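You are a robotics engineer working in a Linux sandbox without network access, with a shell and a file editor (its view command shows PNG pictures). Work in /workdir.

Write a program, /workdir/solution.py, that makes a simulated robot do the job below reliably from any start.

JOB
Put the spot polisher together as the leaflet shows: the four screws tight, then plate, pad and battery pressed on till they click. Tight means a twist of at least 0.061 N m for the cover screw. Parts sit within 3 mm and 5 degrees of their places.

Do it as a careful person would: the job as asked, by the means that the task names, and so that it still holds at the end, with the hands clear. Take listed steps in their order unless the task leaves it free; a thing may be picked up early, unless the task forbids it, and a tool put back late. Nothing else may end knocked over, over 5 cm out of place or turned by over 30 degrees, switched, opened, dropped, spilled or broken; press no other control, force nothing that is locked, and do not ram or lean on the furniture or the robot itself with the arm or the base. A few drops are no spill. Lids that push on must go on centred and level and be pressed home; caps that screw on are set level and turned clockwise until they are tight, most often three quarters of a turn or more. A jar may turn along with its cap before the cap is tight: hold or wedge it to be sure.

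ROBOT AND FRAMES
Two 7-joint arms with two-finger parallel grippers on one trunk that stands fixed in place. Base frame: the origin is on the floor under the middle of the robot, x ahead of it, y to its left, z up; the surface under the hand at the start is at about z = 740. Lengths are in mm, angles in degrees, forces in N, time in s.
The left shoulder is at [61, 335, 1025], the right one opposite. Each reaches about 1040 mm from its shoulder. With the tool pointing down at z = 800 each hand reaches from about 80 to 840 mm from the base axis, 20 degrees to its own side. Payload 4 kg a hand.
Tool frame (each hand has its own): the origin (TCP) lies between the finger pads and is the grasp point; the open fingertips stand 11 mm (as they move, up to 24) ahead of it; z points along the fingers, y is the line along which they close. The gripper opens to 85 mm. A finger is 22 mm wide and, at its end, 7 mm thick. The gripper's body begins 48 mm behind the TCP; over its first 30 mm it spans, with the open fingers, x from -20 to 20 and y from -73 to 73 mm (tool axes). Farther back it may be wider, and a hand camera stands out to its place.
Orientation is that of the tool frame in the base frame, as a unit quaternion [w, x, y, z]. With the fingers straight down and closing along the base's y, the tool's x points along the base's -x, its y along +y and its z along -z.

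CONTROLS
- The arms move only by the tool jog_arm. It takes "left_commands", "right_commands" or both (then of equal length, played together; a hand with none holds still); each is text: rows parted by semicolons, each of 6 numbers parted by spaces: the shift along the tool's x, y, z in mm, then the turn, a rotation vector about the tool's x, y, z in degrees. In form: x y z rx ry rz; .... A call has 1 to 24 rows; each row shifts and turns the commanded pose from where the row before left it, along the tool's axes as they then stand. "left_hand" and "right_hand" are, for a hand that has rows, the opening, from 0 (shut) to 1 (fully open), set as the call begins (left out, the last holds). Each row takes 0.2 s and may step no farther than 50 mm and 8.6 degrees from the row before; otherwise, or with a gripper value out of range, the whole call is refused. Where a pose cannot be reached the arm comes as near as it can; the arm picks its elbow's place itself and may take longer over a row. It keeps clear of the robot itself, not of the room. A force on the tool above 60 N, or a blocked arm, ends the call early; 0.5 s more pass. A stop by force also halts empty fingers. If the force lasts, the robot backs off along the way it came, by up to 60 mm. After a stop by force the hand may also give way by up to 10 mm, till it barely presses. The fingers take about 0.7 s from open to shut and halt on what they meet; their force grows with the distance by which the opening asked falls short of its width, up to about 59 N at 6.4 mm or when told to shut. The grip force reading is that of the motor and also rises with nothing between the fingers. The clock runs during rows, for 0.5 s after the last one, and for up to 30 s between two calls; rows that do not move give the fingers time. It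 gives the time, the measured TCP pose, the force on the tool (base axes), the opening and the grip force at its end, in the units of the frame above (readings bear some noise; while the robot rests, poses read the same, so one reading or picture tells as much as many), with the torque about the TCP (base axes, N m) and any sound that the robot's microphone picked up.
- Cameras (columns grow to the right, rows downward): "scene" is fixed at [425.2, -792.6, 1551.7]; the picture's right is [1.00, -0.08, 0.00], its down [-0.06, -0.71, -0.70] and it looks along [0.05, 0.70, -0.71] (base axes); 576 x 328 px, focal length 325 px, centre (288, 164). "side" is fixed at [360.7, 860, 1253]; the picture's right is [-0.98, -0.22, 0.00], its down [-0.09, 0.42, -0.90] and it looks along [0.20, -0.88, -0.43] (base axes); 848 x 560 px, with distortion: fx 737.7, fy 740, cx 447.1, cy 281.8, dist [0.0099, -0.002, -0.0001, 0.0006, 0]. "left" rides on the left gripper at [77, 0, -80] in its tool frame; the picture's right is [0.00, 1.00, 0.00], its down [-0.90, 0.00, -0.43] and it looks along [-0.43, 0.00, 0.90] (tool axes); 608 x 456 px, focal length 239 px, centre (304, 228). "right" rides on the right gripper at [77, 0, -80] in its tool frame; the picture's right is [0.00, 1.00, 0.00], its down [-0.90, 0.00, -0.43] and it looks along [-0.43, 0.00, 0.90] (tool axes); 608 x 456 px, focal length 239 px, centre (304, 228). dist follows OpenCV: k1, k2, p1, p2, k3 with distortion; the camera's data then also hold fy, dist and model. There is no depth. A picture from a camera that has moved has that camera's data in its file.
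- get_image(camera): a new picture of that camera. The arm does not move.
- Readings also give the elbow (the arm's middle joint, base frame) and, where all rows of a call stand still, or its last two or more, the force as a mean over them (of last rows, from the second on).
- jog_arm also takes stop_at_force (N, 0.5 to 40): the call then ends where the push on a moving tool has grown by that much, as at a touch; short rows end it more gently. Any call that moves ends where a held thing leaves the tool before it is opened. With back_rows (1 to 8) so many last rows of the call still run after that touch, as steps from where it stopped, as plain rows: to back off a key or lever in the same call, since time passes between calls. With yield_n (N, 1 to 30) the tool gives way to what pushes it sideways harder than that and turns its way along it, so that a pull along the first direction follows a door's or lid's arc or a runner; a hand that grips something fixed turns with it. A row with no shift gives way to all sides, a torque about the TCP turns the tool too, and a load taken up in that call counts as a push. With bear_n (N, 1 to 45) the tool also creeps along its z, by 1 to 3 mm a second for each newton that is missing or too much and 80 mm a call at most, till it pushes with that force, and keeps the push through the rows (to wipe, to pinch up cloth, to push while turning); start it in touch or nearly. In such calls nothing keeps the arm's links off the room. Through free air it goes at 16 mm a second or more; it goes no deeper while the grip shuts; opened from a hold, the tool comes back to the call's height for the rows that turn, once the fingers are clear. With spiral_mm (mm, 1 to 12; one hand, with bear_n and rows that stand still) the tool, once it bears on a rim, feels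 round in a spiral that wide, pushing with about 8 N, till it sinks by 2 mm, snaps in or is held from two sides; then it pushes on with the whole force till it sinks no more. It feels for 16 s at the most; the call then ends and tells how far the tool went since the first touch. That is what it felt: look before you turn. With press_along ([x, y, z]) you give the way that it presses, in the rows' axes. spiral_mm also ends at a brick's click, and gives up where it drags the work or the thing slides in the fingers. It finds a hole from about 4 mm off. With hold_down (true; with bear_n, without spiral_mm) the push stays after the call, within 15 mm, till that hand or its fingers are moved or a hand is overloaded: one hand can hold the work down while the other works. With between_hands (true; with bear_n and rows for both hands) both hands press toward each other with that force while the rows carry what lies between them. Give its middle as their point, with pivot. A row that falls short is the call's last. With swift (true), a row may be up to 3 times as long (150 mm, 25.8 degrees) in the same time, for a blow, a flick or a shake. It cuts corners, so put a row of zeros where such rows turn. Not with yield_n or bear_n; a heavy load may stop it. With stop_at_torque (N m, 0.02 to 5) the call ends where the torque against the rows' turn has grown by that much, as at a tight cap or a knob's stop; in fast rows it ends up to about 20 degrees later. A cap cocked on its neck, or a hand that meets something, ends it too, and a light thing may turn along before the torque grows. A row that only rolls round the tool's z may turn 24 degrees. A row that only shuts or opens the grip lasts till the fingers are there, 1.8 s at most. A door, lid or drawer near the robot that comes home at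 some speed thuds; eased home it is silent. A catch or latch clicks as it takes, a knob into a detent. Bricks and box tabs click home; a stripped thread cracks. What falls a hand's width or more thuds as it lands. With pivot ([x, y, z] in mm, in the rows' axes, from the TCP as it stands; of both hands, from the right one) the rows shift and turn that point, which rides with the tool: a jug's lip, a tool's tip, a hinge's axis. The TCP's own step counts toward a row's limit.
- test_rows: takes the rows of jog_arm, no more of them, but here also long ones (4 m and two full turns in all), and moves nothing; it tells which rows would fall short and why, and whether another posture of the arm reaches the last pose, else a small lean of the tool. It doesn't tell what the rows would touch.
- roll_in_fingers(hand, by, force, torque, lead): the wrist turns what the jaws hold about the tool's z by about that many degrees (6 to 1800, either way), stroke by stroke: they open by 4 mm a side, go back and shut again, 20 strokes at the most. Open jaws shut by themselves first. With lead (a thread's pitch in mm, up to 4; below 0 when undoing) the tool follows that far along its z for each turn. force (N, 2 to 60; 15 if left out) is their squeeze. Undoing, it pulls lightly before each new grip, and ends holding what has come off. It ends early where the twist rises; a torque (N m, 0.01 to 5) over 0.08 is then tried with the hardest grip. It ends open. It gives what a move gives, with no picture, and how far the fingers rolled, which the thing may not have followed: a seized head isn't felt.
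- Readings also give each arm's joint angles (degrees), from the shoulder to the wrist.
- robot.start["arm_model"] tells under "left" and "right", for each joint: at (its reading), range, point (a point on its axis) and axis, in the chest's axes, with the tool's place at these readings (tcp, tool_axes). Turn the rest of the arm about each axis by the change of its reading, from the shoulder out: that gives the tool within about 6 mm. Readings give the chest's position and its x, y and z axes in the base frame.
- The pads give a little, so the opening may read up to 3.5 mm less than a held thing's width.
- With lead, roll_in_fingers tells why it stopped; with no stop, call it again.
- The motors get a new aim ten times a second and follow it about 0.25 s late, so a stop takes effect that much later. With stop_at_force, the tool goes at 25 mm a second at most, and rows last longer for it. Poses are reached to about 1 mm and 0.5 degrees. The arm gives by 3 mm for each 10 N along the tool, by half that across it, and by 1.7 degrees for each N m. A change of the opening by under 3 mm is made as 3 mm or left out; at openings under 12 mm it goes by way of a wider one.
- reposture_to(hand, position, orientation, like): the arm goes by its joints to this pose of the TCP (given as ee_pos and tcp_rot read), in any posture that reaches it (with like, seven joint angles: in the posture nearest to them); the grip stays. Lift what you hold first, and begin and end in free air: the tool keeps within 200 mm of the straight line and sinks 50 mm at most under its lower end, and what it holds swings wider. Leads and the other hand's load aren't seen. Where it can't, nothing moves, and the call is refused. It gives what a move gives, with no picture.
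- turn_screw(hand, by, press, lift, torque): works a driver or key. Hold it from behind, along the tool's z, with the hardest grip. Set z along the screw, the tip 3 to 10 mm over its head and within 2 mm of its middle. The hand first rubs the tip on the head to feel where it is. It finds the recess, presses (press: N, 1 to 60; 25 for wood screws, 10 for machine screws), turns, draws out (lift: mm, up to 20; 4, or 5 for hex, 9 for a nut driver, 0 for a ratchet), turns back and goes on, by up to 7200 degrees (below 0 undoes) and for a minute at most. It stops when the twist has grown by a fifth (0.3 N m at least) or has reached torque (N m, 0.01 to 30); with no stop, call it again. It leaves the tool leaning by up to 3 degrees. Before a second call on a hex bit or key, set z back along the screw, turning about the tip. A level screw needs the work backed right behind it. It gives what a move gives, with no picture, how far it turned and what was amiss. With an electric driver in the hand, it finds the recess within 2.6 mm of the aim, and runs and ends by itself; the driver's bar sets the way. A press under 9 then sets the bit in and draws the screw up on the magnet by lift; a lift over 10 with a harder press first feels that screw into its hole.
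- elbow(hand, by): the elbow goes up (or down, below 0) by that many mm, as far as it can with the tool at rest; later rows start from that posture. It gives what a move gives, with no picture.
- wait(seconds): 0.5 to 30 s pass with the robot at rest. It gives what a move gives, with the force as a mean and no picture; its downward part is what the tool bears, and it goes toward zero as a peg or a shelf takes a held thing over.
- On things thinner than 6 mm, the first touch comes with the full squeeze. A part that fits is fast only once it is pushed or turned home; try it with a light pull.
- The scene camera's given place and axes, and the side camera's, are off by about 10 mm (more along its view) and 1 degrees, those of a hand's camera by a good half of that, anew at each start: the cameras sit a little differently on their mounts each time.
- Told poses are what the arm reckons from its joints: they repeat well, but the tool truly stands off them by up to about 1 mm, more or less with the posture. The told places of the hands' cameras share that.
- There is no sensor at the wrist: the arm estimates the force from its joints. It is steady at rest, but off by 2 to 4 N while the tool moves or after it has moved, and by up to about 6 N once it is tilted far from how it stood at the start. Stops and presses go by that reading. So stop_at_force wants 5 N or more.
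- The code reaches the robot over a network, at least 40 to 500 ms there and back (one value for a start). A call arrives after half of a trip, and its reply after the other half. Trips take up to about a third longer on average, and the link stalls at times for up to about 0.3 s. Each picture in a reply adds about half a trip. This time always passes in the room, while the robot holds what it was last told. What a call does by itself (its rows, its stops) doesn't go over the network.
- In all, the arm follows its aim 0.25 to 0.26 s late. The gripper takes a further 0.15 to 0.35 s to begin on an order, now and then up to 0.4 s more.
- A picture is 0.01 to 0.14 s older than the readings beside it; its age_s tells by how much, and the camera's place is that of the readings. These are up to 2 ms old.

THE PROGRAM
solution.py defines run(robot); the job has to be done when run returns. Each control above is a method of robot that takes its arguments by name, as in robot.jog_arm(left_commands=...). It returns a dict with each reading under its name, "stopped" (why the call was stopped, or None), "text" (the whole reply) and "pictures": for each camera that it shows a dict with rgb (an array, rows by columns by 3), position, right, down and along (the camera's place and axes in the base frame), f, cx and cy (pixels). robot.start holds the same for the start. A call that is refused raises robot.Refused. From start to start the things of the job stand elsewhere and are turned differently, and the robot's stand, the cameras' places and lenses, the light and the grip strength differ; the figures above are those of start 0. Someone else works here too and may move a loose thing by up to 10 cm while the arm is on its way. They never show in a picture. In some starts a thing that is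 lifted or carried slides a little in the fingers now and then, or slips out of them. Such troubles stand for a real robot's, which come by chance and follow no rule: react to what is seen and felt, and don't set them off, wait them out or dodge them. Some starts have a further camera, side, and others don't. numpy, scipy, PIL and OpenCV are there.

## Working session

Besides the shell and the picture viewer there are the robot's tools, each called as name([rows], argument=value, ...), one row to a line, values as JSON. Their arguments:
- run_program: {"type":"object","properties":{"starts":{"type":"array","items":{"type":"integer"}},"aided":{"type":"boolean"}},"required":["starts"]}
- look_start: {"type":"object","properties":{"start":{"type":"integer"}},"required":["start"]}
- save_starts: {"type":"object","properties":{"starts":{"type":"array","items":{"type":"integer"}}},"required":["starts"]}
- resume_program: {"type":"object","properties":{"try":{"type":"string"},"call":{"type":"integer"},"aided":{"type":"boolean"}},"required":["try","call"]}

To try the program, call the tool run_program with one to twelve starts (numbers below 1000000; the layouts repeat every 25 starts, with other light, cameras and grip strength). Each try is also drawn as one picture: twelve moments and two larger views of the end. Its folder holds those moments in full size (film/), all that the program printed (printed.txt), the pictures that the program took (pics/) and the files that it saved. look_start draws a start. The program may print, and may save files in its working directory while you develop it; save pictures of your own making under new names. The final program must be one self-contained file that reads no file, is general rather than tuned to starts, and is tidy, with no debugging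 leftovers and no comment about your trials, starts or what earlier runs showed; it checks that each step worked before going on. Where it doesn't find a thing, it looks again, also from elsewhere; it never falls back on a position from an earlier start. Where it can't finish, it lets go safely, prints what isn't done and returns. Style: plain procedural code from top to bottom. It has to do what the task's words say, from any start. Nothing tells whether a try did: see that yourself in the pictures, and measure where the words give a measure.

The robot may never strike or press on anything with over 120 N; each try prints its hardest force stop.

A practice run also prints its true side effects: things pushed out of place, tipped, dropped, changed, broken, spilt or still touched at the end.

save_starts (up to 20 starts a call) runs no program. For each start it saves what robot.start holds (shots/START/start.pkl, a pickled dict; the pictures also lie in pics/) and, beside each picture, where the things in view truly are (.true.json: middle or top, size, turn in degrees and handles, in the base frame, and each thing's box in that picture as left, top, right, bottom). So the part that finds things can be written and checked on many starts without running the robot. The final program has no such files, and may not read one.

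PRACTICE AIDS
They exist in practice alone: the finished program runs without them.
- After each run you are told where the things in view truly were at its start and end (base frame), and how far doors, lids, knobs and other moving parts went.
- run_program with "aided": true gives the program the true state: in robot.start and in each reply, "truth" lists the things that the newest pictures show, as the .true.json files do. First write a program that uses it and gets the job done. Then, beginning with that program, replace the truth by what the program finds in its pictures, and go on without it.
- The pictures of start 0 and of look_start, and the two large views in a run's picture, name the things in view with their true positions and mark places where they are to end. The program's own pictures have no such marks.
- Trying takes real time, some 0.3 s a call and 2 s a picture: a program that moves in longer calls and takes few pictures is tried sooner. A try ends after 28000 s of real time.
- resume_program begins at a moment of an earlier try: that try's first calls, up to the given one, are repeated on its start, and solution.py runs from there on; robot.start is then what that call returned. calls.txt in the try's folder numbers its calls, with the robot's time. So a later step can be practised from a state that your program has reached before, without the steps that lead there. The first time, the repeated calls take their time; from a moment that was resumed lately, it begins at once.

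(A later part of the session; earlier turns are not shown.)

```bash
cd /workdir; ls; wc -l src/*; grep -n "309.5\|FOREARM_TO_TCP\|oddness\|WRIST" src/*.py
```

```text
dev
pics
runs
shots
solution.py
src
start0
tmp
   88 src/10_head.py
  242 src/15_shapes.py
  115 src/20_arm.py
  357 src/30_sight.py
  100 src/40_survey.py
  208 src/45_ways.py
  234 src/50_plan.py
  384 src/60_work.py
 1728 total
src/20_arm.py:8:    span = T[:3, 3] - 309.5 * z - S["shoulder"][hand]
src/20_arm.py:22:    wrist = T[:3, 3] - 309.5 * T[:3, 2]
src/40_survey.py:44:    oddness = min(abs(tilt(thing) - usual) for usual in thing["shape"]["lies"]) / 1500
src/40_survey.py:45:    thing["merit"] = (merit(views, thing["shape"], thing["pose"]) + clarity(views, thing, others)) / 2 - oddness
src/45_ways.py:18:    span = T[:3, 3] - 309.5 * T[:3, 2] - S["shoulder"][hand]
src/45_ways.py:34:        for height in 920, 1000, 1260 + FOREARM_TO_TCP * S["aim"][hand][2, 2]:
```

```bash
cd /workdir; cat src/10_head.py src/15_shapes.py src/20_arm.py
```

```text
"""Assembles the spot polisher. Lengths are in mm, angles in degrees, poses are 4 x 4 matrices."""
import functools
import itertools

import cv2
import numpy as np
from scipy.spatial.transform import Rotation

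HANDS = ("left", "right")
SIDE = {"left": 1, "right": -1}
UP = np.array([0.0, 0.0, 1.0])
DOWN = np.diag([-1.0, 1.0, -1.0, 1.0])
S = {}


class Trouble(Exception):
    """A step did not work out, but may be tried again."""


class Lost(Exception):
    """The job cannot go on."""


# ---------------------------------------------------------------- poses

def shift(x=0.0, y=0.0, z=0.0):
    T = np.eye(4)
    T[:3, 3] = x, y, z
    return T


def turn(x=0.0, y=0.0, z=0.0):
    T = np.eye(4)
    T[:3, :3] = cv2.Rodrigues(np.radians([x, y, z], dtype=float))[0]
    return T


def nudge(step):
    return shift(*step[:3]) @ turn(*step[3:])


def inv(T):
    out = np.eye(4)
    out[:3, :3] = T[:3, :3].T
    out[:3, 3] = -T[:3, :3].T @ T[:3, 3]
    return out


def carry(T, points):
    return np.asarray(points, float) @ T[:3, :3].T + T[:3, 3]


def rotvec(T):
    return Rotation.from_matrix(T[:3, :3]).as_rotvec(degrees=True)


def norm(v):
    return np.sqrt(np.sum(np.square(v), axis=-1))


def unit(v):
    return v / (norm(v)[..., None] + 1e-9)


def wrap(angle, period=360.0):
    return (angle + period / 2) % period - period / 2


def heading(v):
    return np.degrees(np.arctan2(v[1], v[0]))


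def angle_between(a, b):
    return np.degrees(np.arccos(np.clip(unit(a) @ unit(b), -1, 1)))


def swing(a, b):
    """The shortest turn that takes direction a to direction b."""
    return turn(*(unit(np.cross(a, b)) * angle_between(a, b)))


def apart(A, B):
    return norm(A[:3, 3] - B[:3, 3]), norm(rotvec(inv(A) @ B))


def tool_pose(place, yaw, lean=0.0):
    """Fingers down, camera on the side that yaw names, fingers leaning toward that side by lean."""
    return shift(*place) @ turn(z=yaw) @ turn(y=-lean) @ turn(z=180) @ DOWN


# ---------------------------------------------------------------- shapes

PAINTS = {  # log red/green, log blue/green and log brightness against the table, and the spread of the last
    "steel": (0.0, 0.01, -0.3, 0.7), "black": (0.0, 0.0, -1.6, 0.95), "paper": (0.02, -0.04, 0.0, 0.3),
    "red": (0.42, 0.02, -0.5, 0.6), "blue": (-0.06, 0.33, -0.4, 0.6), "yellow": (0.15, -0.65, -0.5, 0.55),
    "brass": (0.16, -0.5, -0.45, 0.55), "orange": (0.53, -0.7, -0.55, 0.45), "purple": (0.25, 0.21, -0.85, 0.7),
    "beige": (0.05, -0.12, -0.2, 0.4), "wood": (0.2, -0.31, -0.4, 0.4)}


def box(paint, low, high, hx, hy, x=0.0, y=0.0, corner=0.5, rough=False, step=2.0):
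    """An upright prism. A rough one only stands in for a shape whose edges lie elsewhere."""
    return dict(paint=list(PAINTS).index(paint), low=low, high=high, half=np.array([hx, hy]), middle=np.array([x, y]),
                corner=corner, rough=rough, step=step, hole=False)


def disc(paint, low, high, radius, x=0.0, y=0.0, **options):
    return box(paint, low, high, radius, radius, x, y, radius, **options)


def hole(prism):
    """Cuts the prism out, and all above it; one that begins at height 0 goes right through."""
    return dict(prism, hole=True)


def prism_gap(prism, x, y, z):
    (hx, hy), corner = prism["half"].tolist(), prism["corner"]
    u = np.abs(x - float(prism["middle"][0])) - (hx - corner)
    v = np.abs(y - float(prism["middle"][1])) - (hy - corner)
    side = np.sqrt(np.maximum(u, 0) ** 2 + np.maximum(v, 0) ** 2) + np.minimum(np.maximum(u, v), 0) - corner
    if prism["hole"] and prism["low"] == 0:
        return side
    lid = prism["low"] - z if prism["hole"] else np.maximum(prism["low"] - z, z - prism["high"])
    return np.sqrt(np.maximum(side, 0) ** 2 + np.maximum(lid, 0) ** 2) + np.minimum(np.maximum(side, lid), 0)


def solid_gap(prisms, points):
    """Signed distance of the points from the solid."""
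    x, y, z = np.ascontiguousarray(points.T, dtype=np.float32)
    gaps = np.full(len(points), 1e3, np.float32)
    for prism in prisms:
        own = prism_gap(prism, x, y, z)
        gaps = np.maximum(gaps, -own) if prism["hole"] else np.minimum(gaps, own)
    return gaps


def owner(prisms, points):
    """The last prism on whose surface each point lies, or -1 off the solid's surface."""
    touched = np.array([np.abs(prism_gap(prism, *points.T)) < 0.1 for prism in prisms])
    last = len(prisms) - 1 - np.argmax(touched[::-1], axis=0)
    return np.where(np.abs(solid_gap(prisms, points)) < 0.1, last, -1)


def extreme(prism, normals):
    """The points of a prism's outline that lie farthest along the normals."""
    return prism["middle"] + np.sign(normals) * (prism["half"] - prism["corner"]) + prism["corner"] * normals


def outline(prism):
    """Evenly spaced points round a prism, and their tangents."""
    angles = np.radians(np.arange(2.5, 363, 5))
    loop = extreme(prism, np.c_[np.cos(angles), np.sin(angles)])
    length = np.r_[0, np.cumsum(norm(np.diff(loop, axis=0)))]
    marks = np.linspace(0, length[-1], max(16, int(length[-1] / prism["step"])), endpoint=False)
    here, ahead, behind = (np.stack([np.interp((marks + lead) % length[-1], length, c) for c in loop.T], axis=1)
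                           for lead in (0, 0.3, -0.3))
    return here, unit(ahead - behind)


def lift(points, z):
    return np.c_[points, np.full(len(points), z)]


def levels(low, high, step):
    return np.linspace(low, high, int((high - low) / step) + 2)


def build(prisms, cues=(), turns=24, lies=(0,), **facts):
    """A shape: its prisms, points on its skin and on its creases, and what else is known of it."""
    skin, creases = [], [np.zeros((0, 6))]
    for prism in prisms:
        loop, tangents = outline(prism)
        grid = np.stack(np.meshgrid(*(levels(m - h, m + h, prism["step"])
                                      for m, h in zip(prism["middle"], prism["half"]))), axis=-1).reshape(-1, 2)
        grid = grid[prism_gap(prism, *grid.T, prism["low"]) < 0.01]
        skin += [lift(loop, z) for z in levels(prism["low"], prism["high"], prism["step"])]
        for z in prism["low"], prism["high"]:
            skin.append(lift(grid, z))
            if not prism["rough"]:
                creases.append(np.c_[lift(loop, z), lift(tangents, 0)])
    skin, creases = np.vstack(skin), np.vstack(creases)
    owners = owner(prisms, skin)
    skin, owners = skin[owners >= 0], owners[owners >= 0]
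    paints = np.array([prism["paint"] for prism in prisms] + [-1])
    across = 0.5 * np.cross(creases[:, 3:], UP)
    outer, here, inner = (paints[owner(prisms, creases[:, :3] + k * across)] for k in (1, 0, -1))
    low, high = skin.min(axis=0), skin.max(axis=0)
    return dict(facts, cues=cues, turns=turns, lies=lies, prisms=prisms, skin=skin, owners=owners, paints=paints[owners], middle=(low + high) / 2,
                size=high - low, creases=creases[(here >= 0) & ((outer != inner) | (outer < 0))],
                bounds=box("steel", low[2], high[2], *(high - low)[:2] / 2, *(high + low)[:2] / 2))


def gap(thing, points, near=12.0):
    """Signed distance of the points from a thing; beyond near it is only a lower bound."""
    local = carry(inv(thing["pose"]), points)
    gaps = solid_gap([thing["shape"]["bounds"]], local)
    close = gaps < near
    if close.any():
        gaps[close] = solid_gap(thing["shape"]["prisms"], local[close])
    return gaps


def hidden(points, eye, things):
    """Which points the things hide from the eye."""
    blocked = np.zeros(len(points), bool)
    for thing in things:
        shape, T = thing["shape"], inv(thing["pose"])
        starts, rays = carry(T, points), carry(T, eye) - carry(T, points)
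        ways = unit(rays) + 1e-9
        walls = (shape["middle"] + np.array([-0.5, 0.5])[:, None, None] * shape["size"] - starts) / ways
        enter, leave = np.maximum(walls.min(axis=0).max(axis=1), 1), np.minimum(walls.max(axis=0).min(axis=1), norm(rays) - 45)
        crossing = np.flatnonzero((enter < leave) & ~blocked)
        if len(crossing):
            shares = np.linspace(enter[crossing], leave[crossing], 30).T
            probes = starts[crossing, None] + shares[..., None] * ways[crossing, None]
            blocked[crossing] = (solid_gap(shape["prisms"], probes.reshape(-1, 3)).reshape(-1, 30) < -0.25).any(axis=1)
    return blocked


def edges(shape, eye):
    """Points and tangents of a shape's creases and of the sides that the eye sees edge-on."""
    found = [shape["creases"]]
    for prism in shape["prisms"]:
        if prism["hole"] or prism["rough"] or prism_gap(prism, eye[0], eye[1], prism["low"]) < 3:
            continue
        for sign in 1, -1:
            place = prism["middle"]
            for _ in range(3):
                place = extreme(prism, sign * unit(np.array([eye[1] - place[1], place[0] - eye[0]])))
            found.append([[*place, z, 0, 0, 1] for z in levels(prism["low"], prism["high"], prism["step"])])
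    found = np.vstack(found)
    return found[np.abs(solid_gap(shape["prisms"], found[:, :3])) < 0.1]


def tip_reach(width):
    """How far the fingertips stand ahead of the TCP at an opening."""
    return float(np.sqrt(57.15 ** 2 - (width / 2 - 5.87) ** 2) - 32.84)


@functools.lru_cache(None)
def gripper(width):
    h, tip = width / 2, tip_reach(width)
    prisms = [box("black", -95, -48, 20, 62 + width / 8, rough=True, step=8), disc("black", -128, -78, 39, rough=True, step=9),
              box("black", -120, -79, 13, 16, -40, rough=True, step=8), box("black", -125, -78, 20, 17, 82, rough=True, step=8),
              box("black", -175, -126, 66, 46, 19, rough=True, step=12), disc("black", -370, -175, 50, rough=True, step=18)]
    for side in 1, -1:
        prisms += [box("black", -50, tip - 37.5, 15, 16, 0, side * (h + 16), rough=True, step=6),
                   box("black", tip - 37.5, tip - 14, 8, 3, 0, side * (h + 10), rough=True, step=3.5),
                   box("black", tip - 14, tip - 7, 6, 1.5, 0, side * (h + 8.5), rough=True, step=3.5),
                   box("black", tip - 37.5, tip - 1.5, 11, 3.5, 0, side * (h + 3.5), rough=True, step=3.5),
                   box("black", tip - 1.5, tip, 9.5, 3.5, 0, side * (h + 3.5), rough=True, step=3.5)]
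    return build(prisms)


def fingers(tool, width):
    """The two finger pads as the camera sees them, with their rounded ends."""
    half = width / 2 + 0.25
    pads = [box("black", z, z + 7, 11, 18.75, 0, tip_reach(width) - 18.75, corner=3.4, step=1.5) for z in (half, -half - 7)]
    return dict(shape=build(pads), pose=tool @ turn(x=90))


def bearing(colour, radius, height, band, bore):
    return [disc("steel", 0, height, radius), disc(colour, 0, height, band[1]), disc("steel", 0, height, band[0]),
            hole(disc("steel", 0, height, bore))]


def corners(x, y):
    return [(x, y), (-x, y), (-x, -y), (x, -y)]


def grip(width, low, high, heights, spins=range(0, 360, 15), offset=0.0):
    """Where the fingers may close: on a stretch of the part's height, from the given sides."""
    return dict(width=width, low=low, high=high, heights=heights, spins=list(spins), offset=offset)


SCREW_PLACES = corners(27, 27)
SHAPES = {
    "body": build(
        [box("black", 0, 4, 50, 162, y=-107, corner=3), box("purple", 4, 64, 30, 44, y=-81, rough=True),
         box("black", 4, 58, 25, 31, y=-155, rough=True), box("steel", 4, 22, 42, 6, y=-108, rough=True),
         box("purple", 8, 56, 31, 35, y=-220, corner=6), hole(box("black", 36, 56, 9.3, 13.3, y=-220)),
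         box("steel", 8, 66, 38, 38, corner=6), hole(box("steel", 63, 66, 34.4, 34.4, corner=3)), hole(disc("steel", 49, 63, 24)),
         hole(disc("steel", 42, 49, 9.8)), *(hole(disc("black", 45, 63, 2.6, *at)) for at in SCREW_PLACES)],
        ["purple"], turns=1),
    "key stand": build(
        [box("wood", 0, 11, 48, 85, corner=3), disc("wood", 11, 40, 8, 25, -45), disc("black", 40, 95, 2.2, 25, -45),
         box("red", 95, 110, 7.5, 39.5, 25, -45, corner=4), *(hole(disc("black", 0, 11, 2.7, -25, y)) for y in (-60, -20, 20, 60))],
        ["wood"], turns=1),
    "block": build(
        [box("wood", 0, 22, 36, 85, corner=3), hole(disc("black", 3, 22, 4.3, y=45)), hole(box("wood", 3, 22, 9.6, 13.6, y=-35))],
        ["wood"], turns=1),
    "leaflet": build([box("paper", 0, 300, 1.5, 210, step=3)], ["paper"], turns=1, lies=[30], printed=True),
    "red bearing": build(
        bearing("red", 9.4, 11.8, (5.5, 8.3), 4.2), ["red"], reversible=True,
        seat=shift(z=42), drops=[2, 3.5], grips=[grip(19, 0, 11.5, [7.5])]),
    "spindle": build(
        [disc("steel", 0, 9, 3.9), disc("steel", 9, 16, 21.4), disc("steel", 16, 79, 4.9)], ["steel"], lies=[0, 30, 105],
        seat=shift(z=45), grips=[grip(10, 17, 78, [45, 65])]),
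    "cover": build(
        [box("steel", 0, 6, 33.5, 33.5, corner=3), disc("steel", 6, 8.5, 23.5), disc("steel", 8.5, 21.3, 15.4),
         hole(disc("steel", 15, 21.3, 11.6)), hole(disc("steel", 0, 15, 5.7)), *(hole(disc("steel", 0, 6, 2.7, *at)) for at in SCREW_PLACES)],
        ["steel"], turns=4, seat=shift(z=63), grips=[grip(31, 9, 21, [15]), grip(67, 0, 6, [3], range(0, 360, 90))]),
    "screw": build(
        [disc("black", 0, 18, 2.4, step=1.2), disc("black", 18, 23, 4.1, step=1.2), hole(disc("black", 20, 23, 2.2, step=1.2))],
        ["black"], lies=[84, 84, 0], seat=shift(z=56), places=SCREW_PLACES, thread=5, drops=[4, 6], grips=[grip(8.5, 18, 23, [20.5]), grip(5, 1, 5, [3])]),
    "blue bearing": build(
        bearing("blue", 10.9, 13.8, (6.6, 9.5), 5.2), ["blue"], reversible=True,
        seat=shift(z=78), drops=[1.5, 3], grips=[grip(22, 0, 13.5, [8.5])]),
    "spacer": build(
        [disc("steel", 0, 9, 8.9), hole(disc("steel", 0, 9, 5.2))], ["steel"], reversible=True,
        seat=shift(z=92), grips=[grip(18, 0, 9, [4.5])]),
    "counterweight": build(
        [disc("brass", 0, 11.8, 19.8), hole(box("brass", 0, 11.8, 16, 24, -8)), disc("brass", 0, 11.8, 10.8), hole(disc("brass", 0, 11.8, 5.4))],
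        ["brass"], turns=1, reversible=True, seat=shift(z=101) @ turn(z=-90),
        grips=[grip(31, 0, 11.8, [6], range(-120, -59, 15), 4.5), grip(31, 0, 11.8, [6], range(60, 121, 15), -4.5)]),
    "shroud": build(
        [disc("purple", 0, 42, 27.9), hole(disc("purple", 0, 42, 24))], ["purple"], reversible=True,
        seat=shift(z=69), grips=[grip(56, 0, 42, [28])]),
    "plate": build(
        [disc("black", 0, 13.5, 10), disc("yellow", 13.5, 22.5, 24.7), disc("black", 22.5, 23.7, 23.1), disc("black", 23.7, 31, 2.7)],
        ["yellow"], seat=shift(z=114), click=1, press=(13, 23.7), grips=[grip(50, 13.5, 22.5, [18]), grip(5.6, 24, 31, [28])]),
    "pad": build(
        [disc("steel", 0, 3, 25.3), disc("orange", 3, 5.6, 26.5, rough=True), disc("orange", 5.6, 21.6, 27.9),
         hole(disc("black", 0, 21.6, 4.4))],
        ["orange"], seat=shift(z=137), click=2, press=(0, 21.6), soft=32, grips=[grip(56, 0, 21.6, [11])]),
    "battery": build(
        [box("black", 0, 19.5, 9, 13), box("purple", 19.5, 31.5, 25.3, 33.2, corner=2), box("beige", 31.5, 57.6, 25.3, 33.2, corner=3),
         box("beige", 57.6, 59, 23.5, 31.5, corner=3, rough=True)],
        ["purple", "beige"], turns=2, seat=shift(0, -220, 39), click=12, tippy=True, press=(0, 59),
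        grips=[grip(51, 20, 57, [44], (90, 270)), grip(66.5, 20, 57, [44], (0, 180))]),
}


# ---------------------------------------------------------------- arms

def posture(hand, T):
    """Shoulder-to-wrist distance, forearm roll, wrist bend and hand roll with the elbow up."""
    z = T[:3, 2]
    span = T[:3, 3] - 309.5 * z - S["shoulder"][hand]
    reach = norm(span)
    along = min((reach ** 2 + 420.8 ** 2 - 314.3 ** 2) / (2 * reach), 420.0)
    hinge = unit(np.cross(UP, span))
    elbow = (along * span + np.sqrt(420.8 ** 2 - along ** 2) * np.cross(span, hinge)) / reach
    forearm = unit(span - elbow)
    bend_axis = unit(np.cross(forearm, z))
    roll = heading([bend_axis @ -T[:3, 1], bend_axis @ -T[:3, 0]])
    return reach, angle_between(hinge, bend_axis), angle_between(forearm, z), roll


def strain(hand, T):
    """How awkward a pose is for an arm; infinite where it is out of reach."""
    reach, forearm_roll, bend, roll = posture(hand, T)
    wrist = T[:3, 3] - 309.5 * T[:3, 2]
    if not (330 < reach < 724 and forearm_roll < 100 and 22 < bend < 111 and wrist[0] > 230):
        return np.inf
    return (roll / 150) ** 4 + (forearm_roll / 100) ** 2 + max(0, reach - 680) / 60 + max(0, 34 - bend) / 12


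def call(name, **args):
    try:
        reply = getattr(S["robot"], name)(**args)
    except S["robot"].Refused as refusal:
        raise Trouble("a move was refused: %s" % refusal)
    S["reading"].update({k: v for k, v in reply.items() if k.startswith(HANDS)})
    S["clicked"] |= "snap" in str(reply.get("heard"))
    return reply


def where(hand):
    w, x, y, z = S["reading"][hand + "_tcp_rot"]
    T = shift(*S["offset"][hand] + S["reading"][hand + "_ee_pos"])
    T[:3, :3] = Rotation.from_quat([x, y, z, w]).as_matrix()
    return T


def opening(hand):
    return S["reading"][hand + "_grip_width"]


def jog(hand, poses, width=None, **options):
    """Plays the poses as rows. Gives the last reply; it is marked as stopped if the arm fell short."""
    for first in range(0, len(poses), 24):
        stops = [S["aim"][hand], *poses[first:first + 24]]
        steps = [inv(A) @ B for A, B in zip(stops, stops[1:])]
        args = {hand + "_commands": "; ".join(" ".join("%.3f" % v for v in (*T[:3, 3], *rotvec(T))) for T in steps), **options}
        if width is not None and first == 0:
            args[hand + "_hand"] = float(np.clip(width / 85, 0, 1))
        reply = call("jog_arm", **args)
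        S["aim"][hand] = stops[-1]
        if reply["stopped"] or "out of reach" in reply["text"]:
            S["aim"][hand] = where(hand)
            return dict(reply, stopped=reply["stopped"] or "out of reach")
    return reply


def stay(hand, width=None, rows=1, **options):
    return jog(hand, [S["aim"][hand]] * rows, width, **options)


def resync(hand, T):
    """In free air, brings the reckoned aim back to the pose at which the tool is found."""
    off, twist = apart(T, S["aim"][hand])
    aim = T.copy() if twist > 0.4 else S["aim"][hand].copy()
    aim[:3, 3] = T[:3, 3] if off > 1 else (T[:3, 3] + S["aim"][hand][:3, 3]) / 2
    S["aim"][hand] = aim


def between(A, B, stride=45.0, extra=0.0, upright=0.0):
    """Poses along the straight way from A to B. extra adds whole turns about the vertical; upright lessens the lean midway."""
    leans = [rotvec(swing(-UP, T[:3, 2])) for T in (A, B)]
    yaws = [heading((turn(*-lean) @ T)[:3, 0]) for lean, T in zip(leans, (A, B))]
    spin = wrap(yaws[1] - yaws[0]) + extra
    tipping = norm(leans[1] - leans[0]) + upright * (norm(leans[0]) + norm(leans[1]))
    count = int(max(norm(B[:3, 3] - A[:3, 3]) / stride, np.hypot(tipping, spin) / 7.5)) + 1
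    return [shift(*A[:3, 3] + t * (B[:3, 3] - A[:3, 3]))
            @ turn(*(leans[0] + t * (leans[1] - leans[0])) * (1 - upright * np.sin(np.pi * t) ** 0.5))
            @ turn(z=yaws[0] + t * spin + 180) @ DOWN for t in np.arange(1, count + 1) / count]


def way(hand, A, B):
    """The way from A to B on which the wrist does not pass through straight, nor the hand roll past its stop."""
    least = min(20, posture(hand, A)[2] - 3)
    for upright in 0, 0.5, 1:
        poses = between(A, B, 40, 0, upright)
        _, forearm_rolls, bends, rolls = np.array([posture(hand, T) for T in poses]).T
        if bends.min() > least and forearm_rolls.max() < 120:
            break
    rolled = np.unwrap([SIDE[hand] * S["reading"][hand + "_joint angles"][6], *rolls], period=360)
    return between(A, B, 40, 360 * round((rolled[-1] - rolls[-1]) / 360), upright)


def joint_pose(hand, angles):
    """The tool's pose at these joint angles."""
    start = S["robot"].start
    model, T, tool = start["arm_model"][hand], shift(*start["chest position"]), shift(*start["arm_model"][hand]["tcp"])
    T[:3, :3], tool[:3, :3] = np.transpose(start["chest axes"]), np.transpose(model["tool_axes"])
    for point, axis, change in zip(model["point"], model["axis"], angles - model["at"]):
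        T = T @ shift(*point) @ turn(*change * np.array(axis)) @ inv(shift(*point))
    return T @ tool


def move(hand, targets, stride=45.0, width=None, rests=0, **options):
    """Goes through the targets on straight ways, and rests there for some rows. Gives the reply."""
    stops = [S["aim"][hand], *targets]
    poses = [T for A, B in zip(stops, stops[1:]) for T in between(A, B, stride)]
    return jog(hand, poses + poses[-1:] * rests, width, **options)
```

```bash
cd /workdir; cat src/30_sight.py src/40_survey.py
```

```text
# ---------------------------------------------------------------- pictures

def paint_table():
    """For each paint and each colour of a balanced picture: how well they agree, from 0 to 1."""
    r, g, b = np.log((np.indices((64, 64, 64)).reshape(3, -1) + 0.5) / 40 + 0.04)
    table = []
    for name, (red, blue, bright, spread) in PAINTS.items():
        tint = np.array([red, blue])
        seen = np.c_[r - g, b - g]
        share = np.clip(seen @ tint / (tint @ tint + 1e-6), *((0.35, 3) if name in ("red", "blue") else (0.6, 1.6)))
        slack = 0.022 + 0.11 * share * norm(tint) + 0.01 / np.exp(g)
        table.append(np.exp(-0.5 * ((norm(seen - share[:, None] * tint) / slack) ** 2 + (((r + g + b) / 3 - bright) / spread) ** 4)))
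    return np.array(table, np.float32)


AGREEMENT = paint_table()
MOUNT = shift(77, 0, -80) @ turn(y=-25.5) @ turn(z=90)


def told_pose(picture):
    T = shift(*picture["position"])
    T[:3, :3] = Rotation.from_matrix(np.array([picture[k] for k in ("right", "down", "along")]).T).as_matrix()
    return T


def faintest(grain, brightness):
    """The weakest step in a picture that counts as an edge."""
    return 1.5 * grain + np.minimum(brightness / 8, 14)


def develop(hand, picture, tool, width):
    """A view: the picture, its balanced colours, and the distance to its edges for each of eight directions."""
    light = cv2.GaussianBlur(np.asarray(picture["rgb"], np.float32) ** 2, (0, 0), 0.7)
    samples = light[:340:4, ::4].reshape(-1, 3)
    light *= 160 ** 2 / np.median(samples[samples[:, 1] > np.percentile(samples[:, 1], 35)], axis=0)
    image = np.sqrt(light)
    code = np.clip(image / 4, 0, 63).astype(np.int32) @ np.array([4096, 64, 1], np.int32)
    dx, dy = cv2.Sobel(image, -1, 1, 0), cv2.Sobel(image, -1, 0, 1)
    grain = float(np.median(np.hypot(dx, dy).max(axis=2)))
    gain = 30 / faintest(grain, cv2.blur(image.mean(axis=2), (3, 3)))[..., None]
    lines = cv2.Canny(np.int16(dx * gain), np.int16(dy * gain), 30, 54, L2gradient=True) > 0
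    doubled = cv2.GaussianBlur(np.dstack([(dx * dx - dy * dy).sum(axis=2), 2 * (dx * dy).sum(axis=2)]), (0, 0), 0.7)
    normal = np.degrees(np.arctan2(doubled[..., 1], doubled[..., 0])) / 2
    gaps = np.array([cv2.distanceTransform(np.uint8(~(lines & (np.abs(wrap(normal - 22.5 * k, 180)) < 24))), cv2.DIST_L2, 5)
                     for k in range(8)])
    return dict(hand=hand, width=width, pose=tool @ MOUNT, tool=tool, gripper=dict(shape=gripper(round(width)), pose=tool),
                f=picture["f"], centre=np.array([picture["cx"], picture["cy"]]) - 0.5, imprints={},
                light=light, code=code, gaps=np.uint8(np.minimum(gaps * 8, 255)), grain=grain)


def camera(view):
    return view["pose"] @ S["lens"][view["hand"]]["pose"]


def pixels(view, local):
    return view["centre"] + view["f"] * local[..., :2] / np.maximum(local[..., 2:], 5.0)


def project(view, points):
    return pixels(view, carry(inv(camera(view)), points))


def in_frame(view, uv, margin=3):
    return ((uv > margin) & (uv < np.array(view["code"].shape[::-1]) - 1 - margin)).all(axis=-1)


def imprint(view, thing):
    """A thing's depth and its edges in a view, at half the picture's size."""
    key = id(thing["shape"]), thing["pose"].tobytes(), camera(view).tobytes()
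    if key not in view["imprints"]:
        shape, T = thing["shape"], inv(camera(view)) @ thing["pose"]
        view["imprints"][key] = []
        busy = np.array([prism["rough"] or "printed" in shape for prism in shape["prisms"]])[shape["owners"]]
        for points in shape["skin"], np.r_[shape["skin"][busy], edges(shape, inv(T)[:3, 3])[:, :3]]:
            local = carry(T, points)
            uv = pixels(view, local)
            shown = in_frame(view, uv, 0) & (local[:, 2] > 30)
            view["imprints"][key].append((tuple(np.int16(uv[shown, ::-1] / 2 + 0.25).T), np.float32(local[shown, 2])))
    return view["imprints"][key]


def backdrop(view, things):
    """Notes in the view how deep the known things lie at each pixel, and which edges they account for."""
    rows, columns = view["code"].shape
    depth, fresh = np.full((rows // 2, columns // 2), 1e4, np.float32), np.ones((rows // 2, columns // 2), np.float32)
    for thing in things:
        np.minimum.at(depth, *imprint(view, thing)[0])
    depth = cv2.erode(depth, np.ones((3, 3)))
    farthest = cv2.dilate(depth, np.ones((3, 3)))
    for thing in things:
        at, depths = imprint(view, thing)[1]
        fresh[tuple(index[depths < farthest[at] + 7] for index in at)] = 0.3
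    view["depth"], view["fresh"] = (cv2.resize(image, (columns, rows), interpolation=cv2.INTER_NEAREST)
                                    for image in (depth, cv2.erode(fresh, np.ones((3, 3)))))
    shape = view["gripper"]["shape"]
    local = carry(inv(camera(view)) @ view["tool"], shape["skin"])
    for k in range(len(shape["prisms"])):
        own = local[(shape["owners"] == k) & (local[:, 2] > 35)]
        if len(own) > 2:
            hull = cv2.convexHull(np.int32(np.round(pixels(view, own))))
            cv2.fillConvexPoly(view["depth"], hull, 0.0)
            cv2.polylines(view["depth"], [hull], True, 0.0, 7)


# ---------------------------------------------------------------- fitting shapes to edges

def seen_edges(view, thing, others):
    """The edge points and tangents of a thing, in its own frame, that the view can show."""
    eye = camera(view)[:3, 3]
    found = edges(thing["shape"], carry(inv(thing["pose"]), eye))
    found = found[in_frame(view, project(view, carry(thing["pose"], found[:, :3])))]
    found = found[::len(found) // 700 + 1]
    if len(found):
        found = found[~hidden(carry(thing["pose"], found[:, :3]), eye, [thing, view["gripper"], *others])]
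    return found


def trace(view, thing, found, reach):
    """For each edge point: how far off the picture's edge lies, how clear it is, and how a shift moves the point."""
    eye = camera(view)
    local = carry(inv(eye) @ thing["pose"], found[:, :3])
    uv = pixels(view, local)
    along = unit(pixels(view, carry(inv(eye) @ thing["pose"], found[:, :3] + 0.1 * found[:, 3:])) - uv)
    across = np.c_[-along[:, 1], along[:, 0]]
    steps = np.arange(-reach - 1.0, reach + 1.01, 0.25)
    spots = np.float32(uv[:, None] + steps[:, None] * across[:, None])
    profile = sum(cv2.remap(view["light"], spots + np.float32(k * along[:, None]), None, cv2.INTER_LINEAR,
                            borderMode=cv2.BORDER_REPLICATE) for k in (-0.8, 0, 0.8)) / 3
    slope, contrast = (norm(p[:, 4:] - p[:, :-4]) / np.sqrt(3) for p in (profile, np.sqrt(profile)))
    steps = steps[2:-2]
    peaks = np.pad((slope[:, 1:-1] >= slope[:, :-2]) & (slope[:, 1:-1] >= slope[:, 2:]), ((0, 0), (1, 1)))
    clear = peaks * contrast / (contrast + faintest(view["grain"], np.sqrt(profile[:, 2:-2]).mean(axis=2)) / 4)
    best = np.argmax(clear * np.exp(-0.5 * (steps / reach) ** 2), axis=1)
    weights = (slope / 1000) ** 4 * np.exp(-0.5 * ((steps - steps[best][:, None]) / 0.6) ** 2)
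    offsets = weights @ steps / (weights.sum(axis=1) + 1e-20)
    pull = np.c_[across, -(across * local[:, :2]).sum(axis=1) / local[:, 2]] * view["f"] / local[:, 2:]
    return offsets, clear[np.arange(len(best)), best], pull @ eye[:3, :3].T


def clarity(views, thing, others):
    """How strong, on the whole, the pictures' edges are along those of a thing."""
    total, count = 0.0, 1e-6
    for view in views:
        found = seen_edges(view, thing, others)
        if len(found) > 5:
            off, clear, _ = trace(view, thing, found, 1.5)
            weight = max(norm(camera(view)[:3, 3] - middle(thing)), 120) ** -2
            total, count = total + weight * (clear / (1 + (off / 1.2) ** 4)).sum(), count + weight * len(found)
    return total / count


def middle(thing):
    return carry(thing["pose"], thing["shape"]["middle"])


def pivot(frame):
    """The axes in which a frame's spread is given: a held thing's grip, else base axes for things."""
    if "grip" in frame:
        return frame["grip"]
    return shift(*middle(frame)) if "shape" in frame else frame["pose"]


def adjust(sights, loose, others=(), reaches=(5, 3, 3, 2, 1.5, 1.5)):
    """Moves the loose frames, each within its spread, till the things lie on the edges in their views.

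    sights holds (view, thing) pairs; loose holds (frame, spread) pairs, a frame being a thing, a view or a lens.
    """
    slots = {id(frame): slice(6 * k, 6 * k + 6) for k, (frame, _) in enumerate(loose)}
    spreads = np.concatenate([spread for _, spread in loose]) + 1e-4
    moved = np.zeros(len(spreads))
    for stage, reach in enumerate(reaches):
        if stage % 3 == 0:
            traced = [(view, thing, seen_edges(view, thing, [t for t in others if t is not thing])) for view, thing in sights]
        rows, offsets, weights = [], [], []
        for view, thing, found in traced:
            if len(found) < 6:
                continue
            off, clear, pull = trace(view, thing, found, reach)
            points, row = carry(thing["pose"], found[:, :3]), np.zeros((len(found), len(spreads)))
            for frame, T, sign in (thing, pivot(thing), 1), (S["lens"][view["hand"]], camera(view), -1), (view, pivot(view), -1):
                if id(frame) in slots:
                    lever = np.radians(np.cross(points - T[:3, 3], pull))
                    row[:, slots[id(frame)]] = sign * np.c_[pull @ T[:3, :3], lever @ T[:3, :3]]
            rows.append(row)
            offsets.append(off)
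            weights.append(clear ** 2 * min(1.0, 100 / len(found)))
        if not rows:
            return
        rows, offsets, weights = np.vstack(rows), np.concatenate(offsets), np.concatenate(weights)
        step = np.zeros(len(spreads))
        for _ in range(4):
            trust = weights / (1 + ((offsets - rows @ step) / (0.35 * reach)) ** 2) * min(1.0, 2 / reach) ** 2
            step = np.linalg.solve((rows.T * trust) @ rows + np.diag(spreads ** -2),
                                   (rows.T * trust) @ offsets - moved / spreads ** 2)
        moved += step
        for frame, _ in loose:
            frame["pose"] = pivot(frame) @ nudge(step[slots[id(frame)]]) @ inv(pivot(frame)) @ frame["pose"]


# ---------------------------------------------------------------- searching for shapes

HEIGHTS = np.linspace(0.994, -0.994, 170)
DIRECTIONS = np.c_[np.cos(2.39996 * np.arange(170)), np.sin(2.39996 * np.arange(170)), HEIGHTS / np.sqrt(1 - HEIGHTS ** 2)]
DIRECTIONS = np.float32(unit(DIRECTIONS))
MARKS = 36
FLOOR = np.array([200.0, -700.0])


def some(rows, count, weights=None):
    return rows[S["rng"].choice(len(rows), count, len(rows) < count or weights is not None,
                                None if weights is None else weights / weights.sum())]


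def evenly(rows, weights):
    return rows[np.searchsorted(np.cumsum(weights), (np.arange(MARKS) + 0.5) / MARKS * weights.sum())]


def sketch(shape, direction):
    """As seen from a direction: some edge points, their neighbours along the edge, some skin points and their paints."""
    eye, thing = shape["middle"] + direction * (200 + shape["size"].max()), [dict(shape=shape, pose=np.eye(4))]
    lines = some(edges(shape, eye), 8 * MARKS)
    lines = lines[~hidden(lines[:, :3], eye, thing)]
    flat, ways = np.cross(lines[:, :3], direction), unit(np.cross(lines[:, 3:], direction))
    crowd = (norm(flat[:, None] - flat) < 1 + shape["size"].max() / 40).sum(axis=1) * np.sqrt(((ways @ ways.T) ** 8).sum(axis=1) + 1)
    lines = evenly(lines, 1 / crowd)
    spots = some(np.arange(len(shape["skin"])), 8 * MARKS)
    facing = np.maximum(solid_gap(shape["prisms"], shape["skin"][spots] + 0.5 * direction), 0)
    spots = evenly(spots, facing ** 2 * ~hidden(shape["skin"][spots], eye, thing) + 1e-9)
    return np.r_[lines[:, :3], shape["skin"][spots], lines[:, :3] + 0.5 * lines[:, 3:]], shape["paints"][spots]


def glance(views, shape, poses, slack):
    """How well each pose of a shape agrees with the views in edges and in colour; slack is in mm."""
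    if "sketches" not in shape:
        shape["sketches"] = np.full((len(DIRECTIONS), 3 * MARKS, 3), np.nan, np.float32), np.zeros((len(DIRECTIONS), MARKS), int)
    points, paints = shape["sketches"]
    sums, counts, cover = np.zeros((len(poses), 2)), np.zeros((len(poses), 2)), np.zeros(len(poses))
    for view in views:
        T = np.float32(inv(camera(view)) @ poses)
        middle = T[:, :3, :3] @ np.float32(shape["middle"]) + T[:, :3, 3]
        shown = np.flatnonzero(in_frame(view, pixels(view, middle), -shape["size"].max() / 2) & (middle[:, 2] > 30))
        T, scale = T[shown], view["f"] / middle[shown, 2:]
        picks = np.argmax(-(middle[shown, None] @ T[:, :3, :3])[:, 0] @ DIRECTIONS.T, axis=1)
        for k in np.unique(picks[np.isnan(points[picks, 0, 0])]):
            points[k], paints[k] = sketch(shape, DIRECTIONS[k])
        local = points[picks] @ T[:, :3, :3].transpose(0, 2, 1) + T[:, None, :3, 3]
        uv = pixels(view, local)
        along, uv = uv[:, 2 * MARKS:] - uv[:, :MARKS], uv[:, :2 * MARKS]
        inside = in_frame(view, uv)
        at = np.where(inside, np.int32(uv[..., 1] + 0.5) * view["code"].shape[1] + np.int32(uv[..., 0] + 0.5), 0)
        seen = inside & (view["depth"].ravel()[at] > local[:, :2 * MARKS, 2] - 9)
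        cover[shown] += seen[:, :MARKS].mean(axis=1) * inside.mean(axis=1) ** 2 + shape.get("printed", 0)
        seen = seen * np.minimum(scale, 2) / MARKS
        slant = np.int32(np.arctan2(along[..., 1], along[..., 0]) * (8 / np.pi) + 12.5) % 8
        misses = view["gaps"].reshape(8, -1)[slant, at[:, :MARKS]] / (8.8 + 8 * slack * scale)
        if shape.get("printed"):
            colours = view["gaps"].reshape(8, -1)[:, at[:, MARKS:]].min(axis=0) < 50
        else:
            colours = AGREEMENT[paints[picks], view["code"].ravel()[at[:, MARKS:]]]
            seen[:, MARKS:] *= np.where(paints[picks] > 1, 6, 1)
        marks = np.c_[view["fresh"].ravel()[at[:, :MARKS]] / (1 + misses ** 4), colours]
        sums[shown] += (marks * seen).reshape(-1, 2, MARKS).sum(axis=2)
        counts[shown] += seen.reshape(-1, 2, MARKS).sum(axis=2)
    lines, colours = (sums / (counts + 0.1)).T
    return lines * (0.25 + 0.75 * np.minimum(colours / 0.55, 1)) * np.minimum(cover / min(0.4 * len(views), 1.2), 1)


def merit(views, shape, pose):
    """The agreement of one pose, marked down where poses beside it agree as well."""
    aside = [shift(*(0.45 * shape["size"].max() * turn(z=angle)[:3, 0])) @ pose for angle in heading(pose[:3, 2]) + np.arange(0, 360, 45)]
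    own, *others = glance(views, shape, np.array([pose, *aside]), 0.7)
    return min(own, 2.5 * (own - max(others)))


def cells(points):
    return tuple(np.moveaxis(np.int32(np.clip((points[..., :2] - FLOOR) / 2, 0, (499, 699))), -1, 0))


def relief(things):
    """The height of the table and the things on it, in cells of 2 mm."""
    ground = np.full((500, 700), S["table"], np.float32)
    for thing in things:
        points = carry(thing["pose"], thing["shape"]["skin"])
        np.maximum.at(ground, cells(points), np.float32(points[:, 2]))
    return cv2.morphologyEx(ground, cv2.MORPH_CLOSE, np.ones((3, 3)))


def rest(shape, poses, ground):
    """Lets each pose down, or raises it, till the shape rests on the ground."""
    if "feet" not in shape:
        shape["feet"] = np.unique(shape["skin"][np.argmax(shape["skin"] @ DIRECTIONS.T, axis=0)], axis=0)
    feet = shape["feet"] @ poses[:, :3, :3].transpose(0, 2, 1) + poses[:, None, :3, 3]
    poses[:, 2, 3] += (ground[cells(feet)] - feet[..., 2]).max(axis=1)
    return poses


def guesses(views, shape, count, tumbled, region):
    """Poses that put a point of the shape on a pixel of its colour, with the middle inside the region."""
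    found = []
    for cue in shape["cues"]:
        paint, rays = list(PAINTS).index(cue), [np.zeros((0, 7))]
        for view in views:
            weights = AGREEMENT[paint, view["code"]] ** 2 * (view["depth"] > 0) * np.where(view["depth"] < 1e4, 0.3, 1)
            weights *= view["fresh"] ** 3
            if not any(PAINTS[cue][:2]) or cue == "paper":
                weights *= view["gaps"].min(axis=0) < 14
            v, u = np.nonzero(weights > 0.02)
            T = camera(view)
            ways = lift((np.c_[u, v] - view["centre"]) / view["f"], 1) @ T[:3, :3].T
            depth = np.minimum(view["depth"][v, u], (T[2, 3] - S["table"]) / np.maximum(-ways[:, 2], 0.05))
            spots = T[:3, 3] + ways * depth[:, None]
            inside = (np.abs(spots[:, :2] - region[0]) < region[1] + shape["size"].max()).all(axis=1)
            rays.append(np.c_[spots, ways / np.minimum(ways[:, 2:], -0.05), weights[v, u]][inside])
        rays = np.vstack(rays)
        if len(rays):
            rays = some(rays, count // len(shape["cues"]), rays[:, 6])
            attitudes = Rotation.random(len(rays), S["rng"]) if tumbled else Rotation.from_euler(
                "yz", np.c_[S["rng"].choice(shape["lies"], len(rays)), S["rng"].uniform(0, 360, len(rays))], degrees=True)
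            poses = np.tile(np.eye(4), (len(rays), 1, 1))
            poses[:, :3, :3] = attitudes.as_matrix()
            anchors = attitudes.apply(some(shape["skin"][shape["paints"] == paint], len(rays)))
            above = rest(shape, poses, np.zeros((500, 700)))[:, 2, 3] + anchors[:, 2]
            poses[:, :3, 3] = rays[:, :3] + rays[:, 3:6] * above[:, None] - anchors
            found.append(poses[(np.abs(poses[:, :2, :3] @ shape["middle"] + poses[:, :2, 3] - region[0]) < region[1]).all(axis=1)])
    return np.vstack(found) if found else np.zeros((0, 4, 4))


def shake(shape, poses, reach, tumbled):
    """The poses, each moved about by some reach."""
    sizes = reach * S["rng"].uniform(0.2, 1, (len(poses), 1))
    spins = S["rng"].normal(size=(len(poses), 3)) * sizes / (0.35 * shape["size"].max()) * (tumbled, tumbled, 1)
    out = poses.copy()
    out[:, :3, :3] = Rotation.from_rotvec(spins).as_matrix() @ poses[:, :3, :3]
    out[:, :3, 3] += (poses - out)[:, :3, :3] @ shape["middle"] + S["rng"].normal(size=(len(poses), 3)) * sizes
    return out


def search(views, shape, others, tumbled, region):
    """The few poses of a shape, resting on the table or on the other things, that agree best with the views."""
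    ground = cv2.erode(relief(others), np.ones((3, 3)))
    for view in views:
        backdrop(view, others)
    poses = guesses(views, shape, 12000 if tumbled else 3000, tumbled, region)
    if not len(poses):
        return []
    first = 2 + shape["size"].max() / 22
    for slack, keep in np.geomspace((first, 200 if tumbled else 70), (0.8, 14), 12 if tumbled else 7):
        poses = rest(shape, poses, ground)
        poses = poses[np.argsort(-glance(views, shape, poses, slack))]
        places = (poses[:, :2, :3] @ shape["middle"] + poses[:, :2, 3]) / (3 * first)
        kinds = np.c_[places, 1.5 * poses[:, :3, 2], poses[:, :2, 0] * (shape["turns"] < 5)]
        best = poses[np.sort(np.unique(np.round(kinds), axis=0, return_index=True)[1])[:int(keep)]]
        poses = np.vstack([best, shake(shape, np.repeat(best, 12, axis=0), slack, tumbled),
                           shake(shape, np.repeat(best[:8], 25, axis=0), slack, tumbled)])
    return sorted(best, key=lambda pose: -merit(views, shape, pose))[:3]


# ---------------------------------------------------------------- finding things

TABLE = np.array([640.0, 0.0]), np.array([320.0, 540.0])
FIXTURES = "body", "key stand", "block", "leaflet"
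SCREWS = "screw 1", "screw 2", "screw 3", "screw 4"
EASIEST_FIRST = ("pad", "shroud", "battery", "plate", "counterweight", "cover", "blue bearing", "red bearing", "spindle",
                 "spacer", *SCREWS)
GOOD, FAIR, POOR = 0.55, 0.45, 0.33


def shape_of(name):
    return SHAPES["screw" if name in SCREWS else name]


def tilt(thing):
    return angle_between(thing["pose"][:3, 2], UP)


def all_but(*names):
    return [thing for name, thing in S["things"].items() if name not in names]


def about_middle(thing, T):
    """The thing's pose after a turn T, given in base axes, about its middle."""
    return shift(*middle(thing)) @ T @ shift(*-middle(thing)) @ thing["pose"]


def settle(views, thing, others, spread=2.0):
    """Fits a thing finely. One that lies on the table in its usual way is held to that."""
    sights = [(view, thing) for view in views]
    adjust(sights, [(thing, spread * np.array([1, 1, 1, 2, 2, 2]))], others, (3, 2, 2, 1.5))
    if thing["shape"].get("reversible") and tilt(thing) > 90:
        thing["pose"] = thing["pose"] @ shift(z=thing["shape"]["size"][2]) @ turn(x=180)
    lie, axis = thing["shape"]["lies"][0], thing["pose"][:3, 2]
    flat = about_middle(thing, swing(axis, (turn(z=heading(axis)) @ turn(y=lie))[:3, 2]))
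    flat = rest(thing["shape"], flat[None], np.full((500, 700), S["table"]))[0]
    if abs(tilt(thing) - lie) < 4 + lie / 15 and middle(thing)[2] < carry(flat, thing["shape"]["middle"])[2] + 2:
        thing["pose"] = flat
        adjust(sights, [(thing, [1, 1, 0.3, 0, 0, 2])], others, (2, 1.5, 1.5))
    for view in views:
        backdrop(view, others)
    oddness = min(abs(tilt(thing) - usual) for usual in thing["shape"]["lies"]) / 1500
    thing["merit"] = (merit(views, thing["shape"], thing["pose"]) + clarity(views, thing, others)) / 2 - oddness
    return thing


def find(name, views, region, tumbled):
    """The likeliest place of a thing in a region, as far as the views show; None if nothing looks like it."""
    shape, others = shape_of(name), all_but(name)
    found = [settle(views, dict(shape=shape, pose=pose), others) for pose in search(views, shape, others, tumbled, region)]
    found = [thing for thing in found if (np.abs(middle(thing)[:2] - TABLE[0]) < TABLE[1]).all()
             and not any(twin["shape"] is shape and norm(middle(twin) - middle(thing)) < 6 for twin in others)]
    return max(found, key=lambda thing: thing["merit"], default=None)


def calibrate(views):
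    """Finds how the cameras really sit, from the fingers and the polisher's body, and with that the fixed things."""
    pads = []
    for hand in HANDS:
        own = [view for view in views if view["hand"] == hand]
        ideal = fingers(np.eye(4), own[0]["width"])
        still = [dict(view, pose=MOUNT, gripper=ideal, depth=np.full(view["code"].shape, 1e4), fresh=np.ones(view["code"].shape))
                 for view in own]
        best, eye = np.zeros(3), camera(still[0])
        for slack in 5, 2.5, 1.2:
            offsets = best + S["rng"].normal(size=(1000, 3)) * slack * (1.3, 1.3, 3)
            poses = np.array([eye @ shift(*-offset) @ inv(eye) @ ideal["pose"] for offset in offsets])
            best = offsets[np.argmax(glance(still, ideal["shape"], poses, slack))]
        S["lens"][hand]["pose"] = S["lens"][hand]["pose"] @ shift(*best)
        pads += [(view, ideal) for view in still]
    lenses = [(S["lens"][hand], [4, 4, 4, 1, 1, 1]) for hand in HANDS]
    adjust(pads, [(lens, [3, 3, 3, 0, 0, 1]) for lens, _ in lenses])
    for name in FIXTURES:
        found = [dict(shape=SHAPES[name], pose=pose) for _ in range(2)
                 for pose in search(views, SHAPES[name], all_but(), False, (TABLE[0], TABLE[1] + 190))]
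        for thing in found:
            adjust([(view, thing) for view in views], [(thing, [9, 9, 3, 0.5, 0.5, 3])], all_but(), (9, 6, 4, 3, 2, 2))
            thing["merit"] = glance(views, thing["shape"], thing["pose"][None], 2)[0]
        if not found:
            raise Trouble("the %s is not to be seen" % name)
        S["things"][name] = max(found, key=lambda thing: thing["merit"])
        if name != "leaflet":
            S["things"][name]["pose"] = shift(*S["things"][name]["pose"][:3, 3]) @ turn(z=heading(S["things"][name]["pose"][:3, 0]))
            adjust(pads + [(view, thing) for view in views for thing in all_but()],
                   lenses + [(thing, [5, 5, 5, 0, 0, 3]) for thing in all_but()] + [(view, [0.3] * 3 + [0.03] * 3) for view in views],
                   all_but(), (7, 5, 3, 2, 1.5, 1.5))
            S["table"] = S["things"]["body"]["pose"][2, 3]


def take_stock(views, names, least=FAIR):
    """Finds loose parts anywhere on the table: first lying as they mostly do, then in any attitude."""
    for name in names:
        S["things"].pop(name, None)
    for attitudes, enough in ([False], GOOD), ([False, True], least):
        for name in (name for name in names if name not in S["things"]):
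            found = max(filter(None, (find(name, views, TABLE, tumbled) for tumbled in attitudes)), key=lambda t: t["merit"], default=None)
            if found and found["merit"] > enough:
                S["things"][name] = found
```

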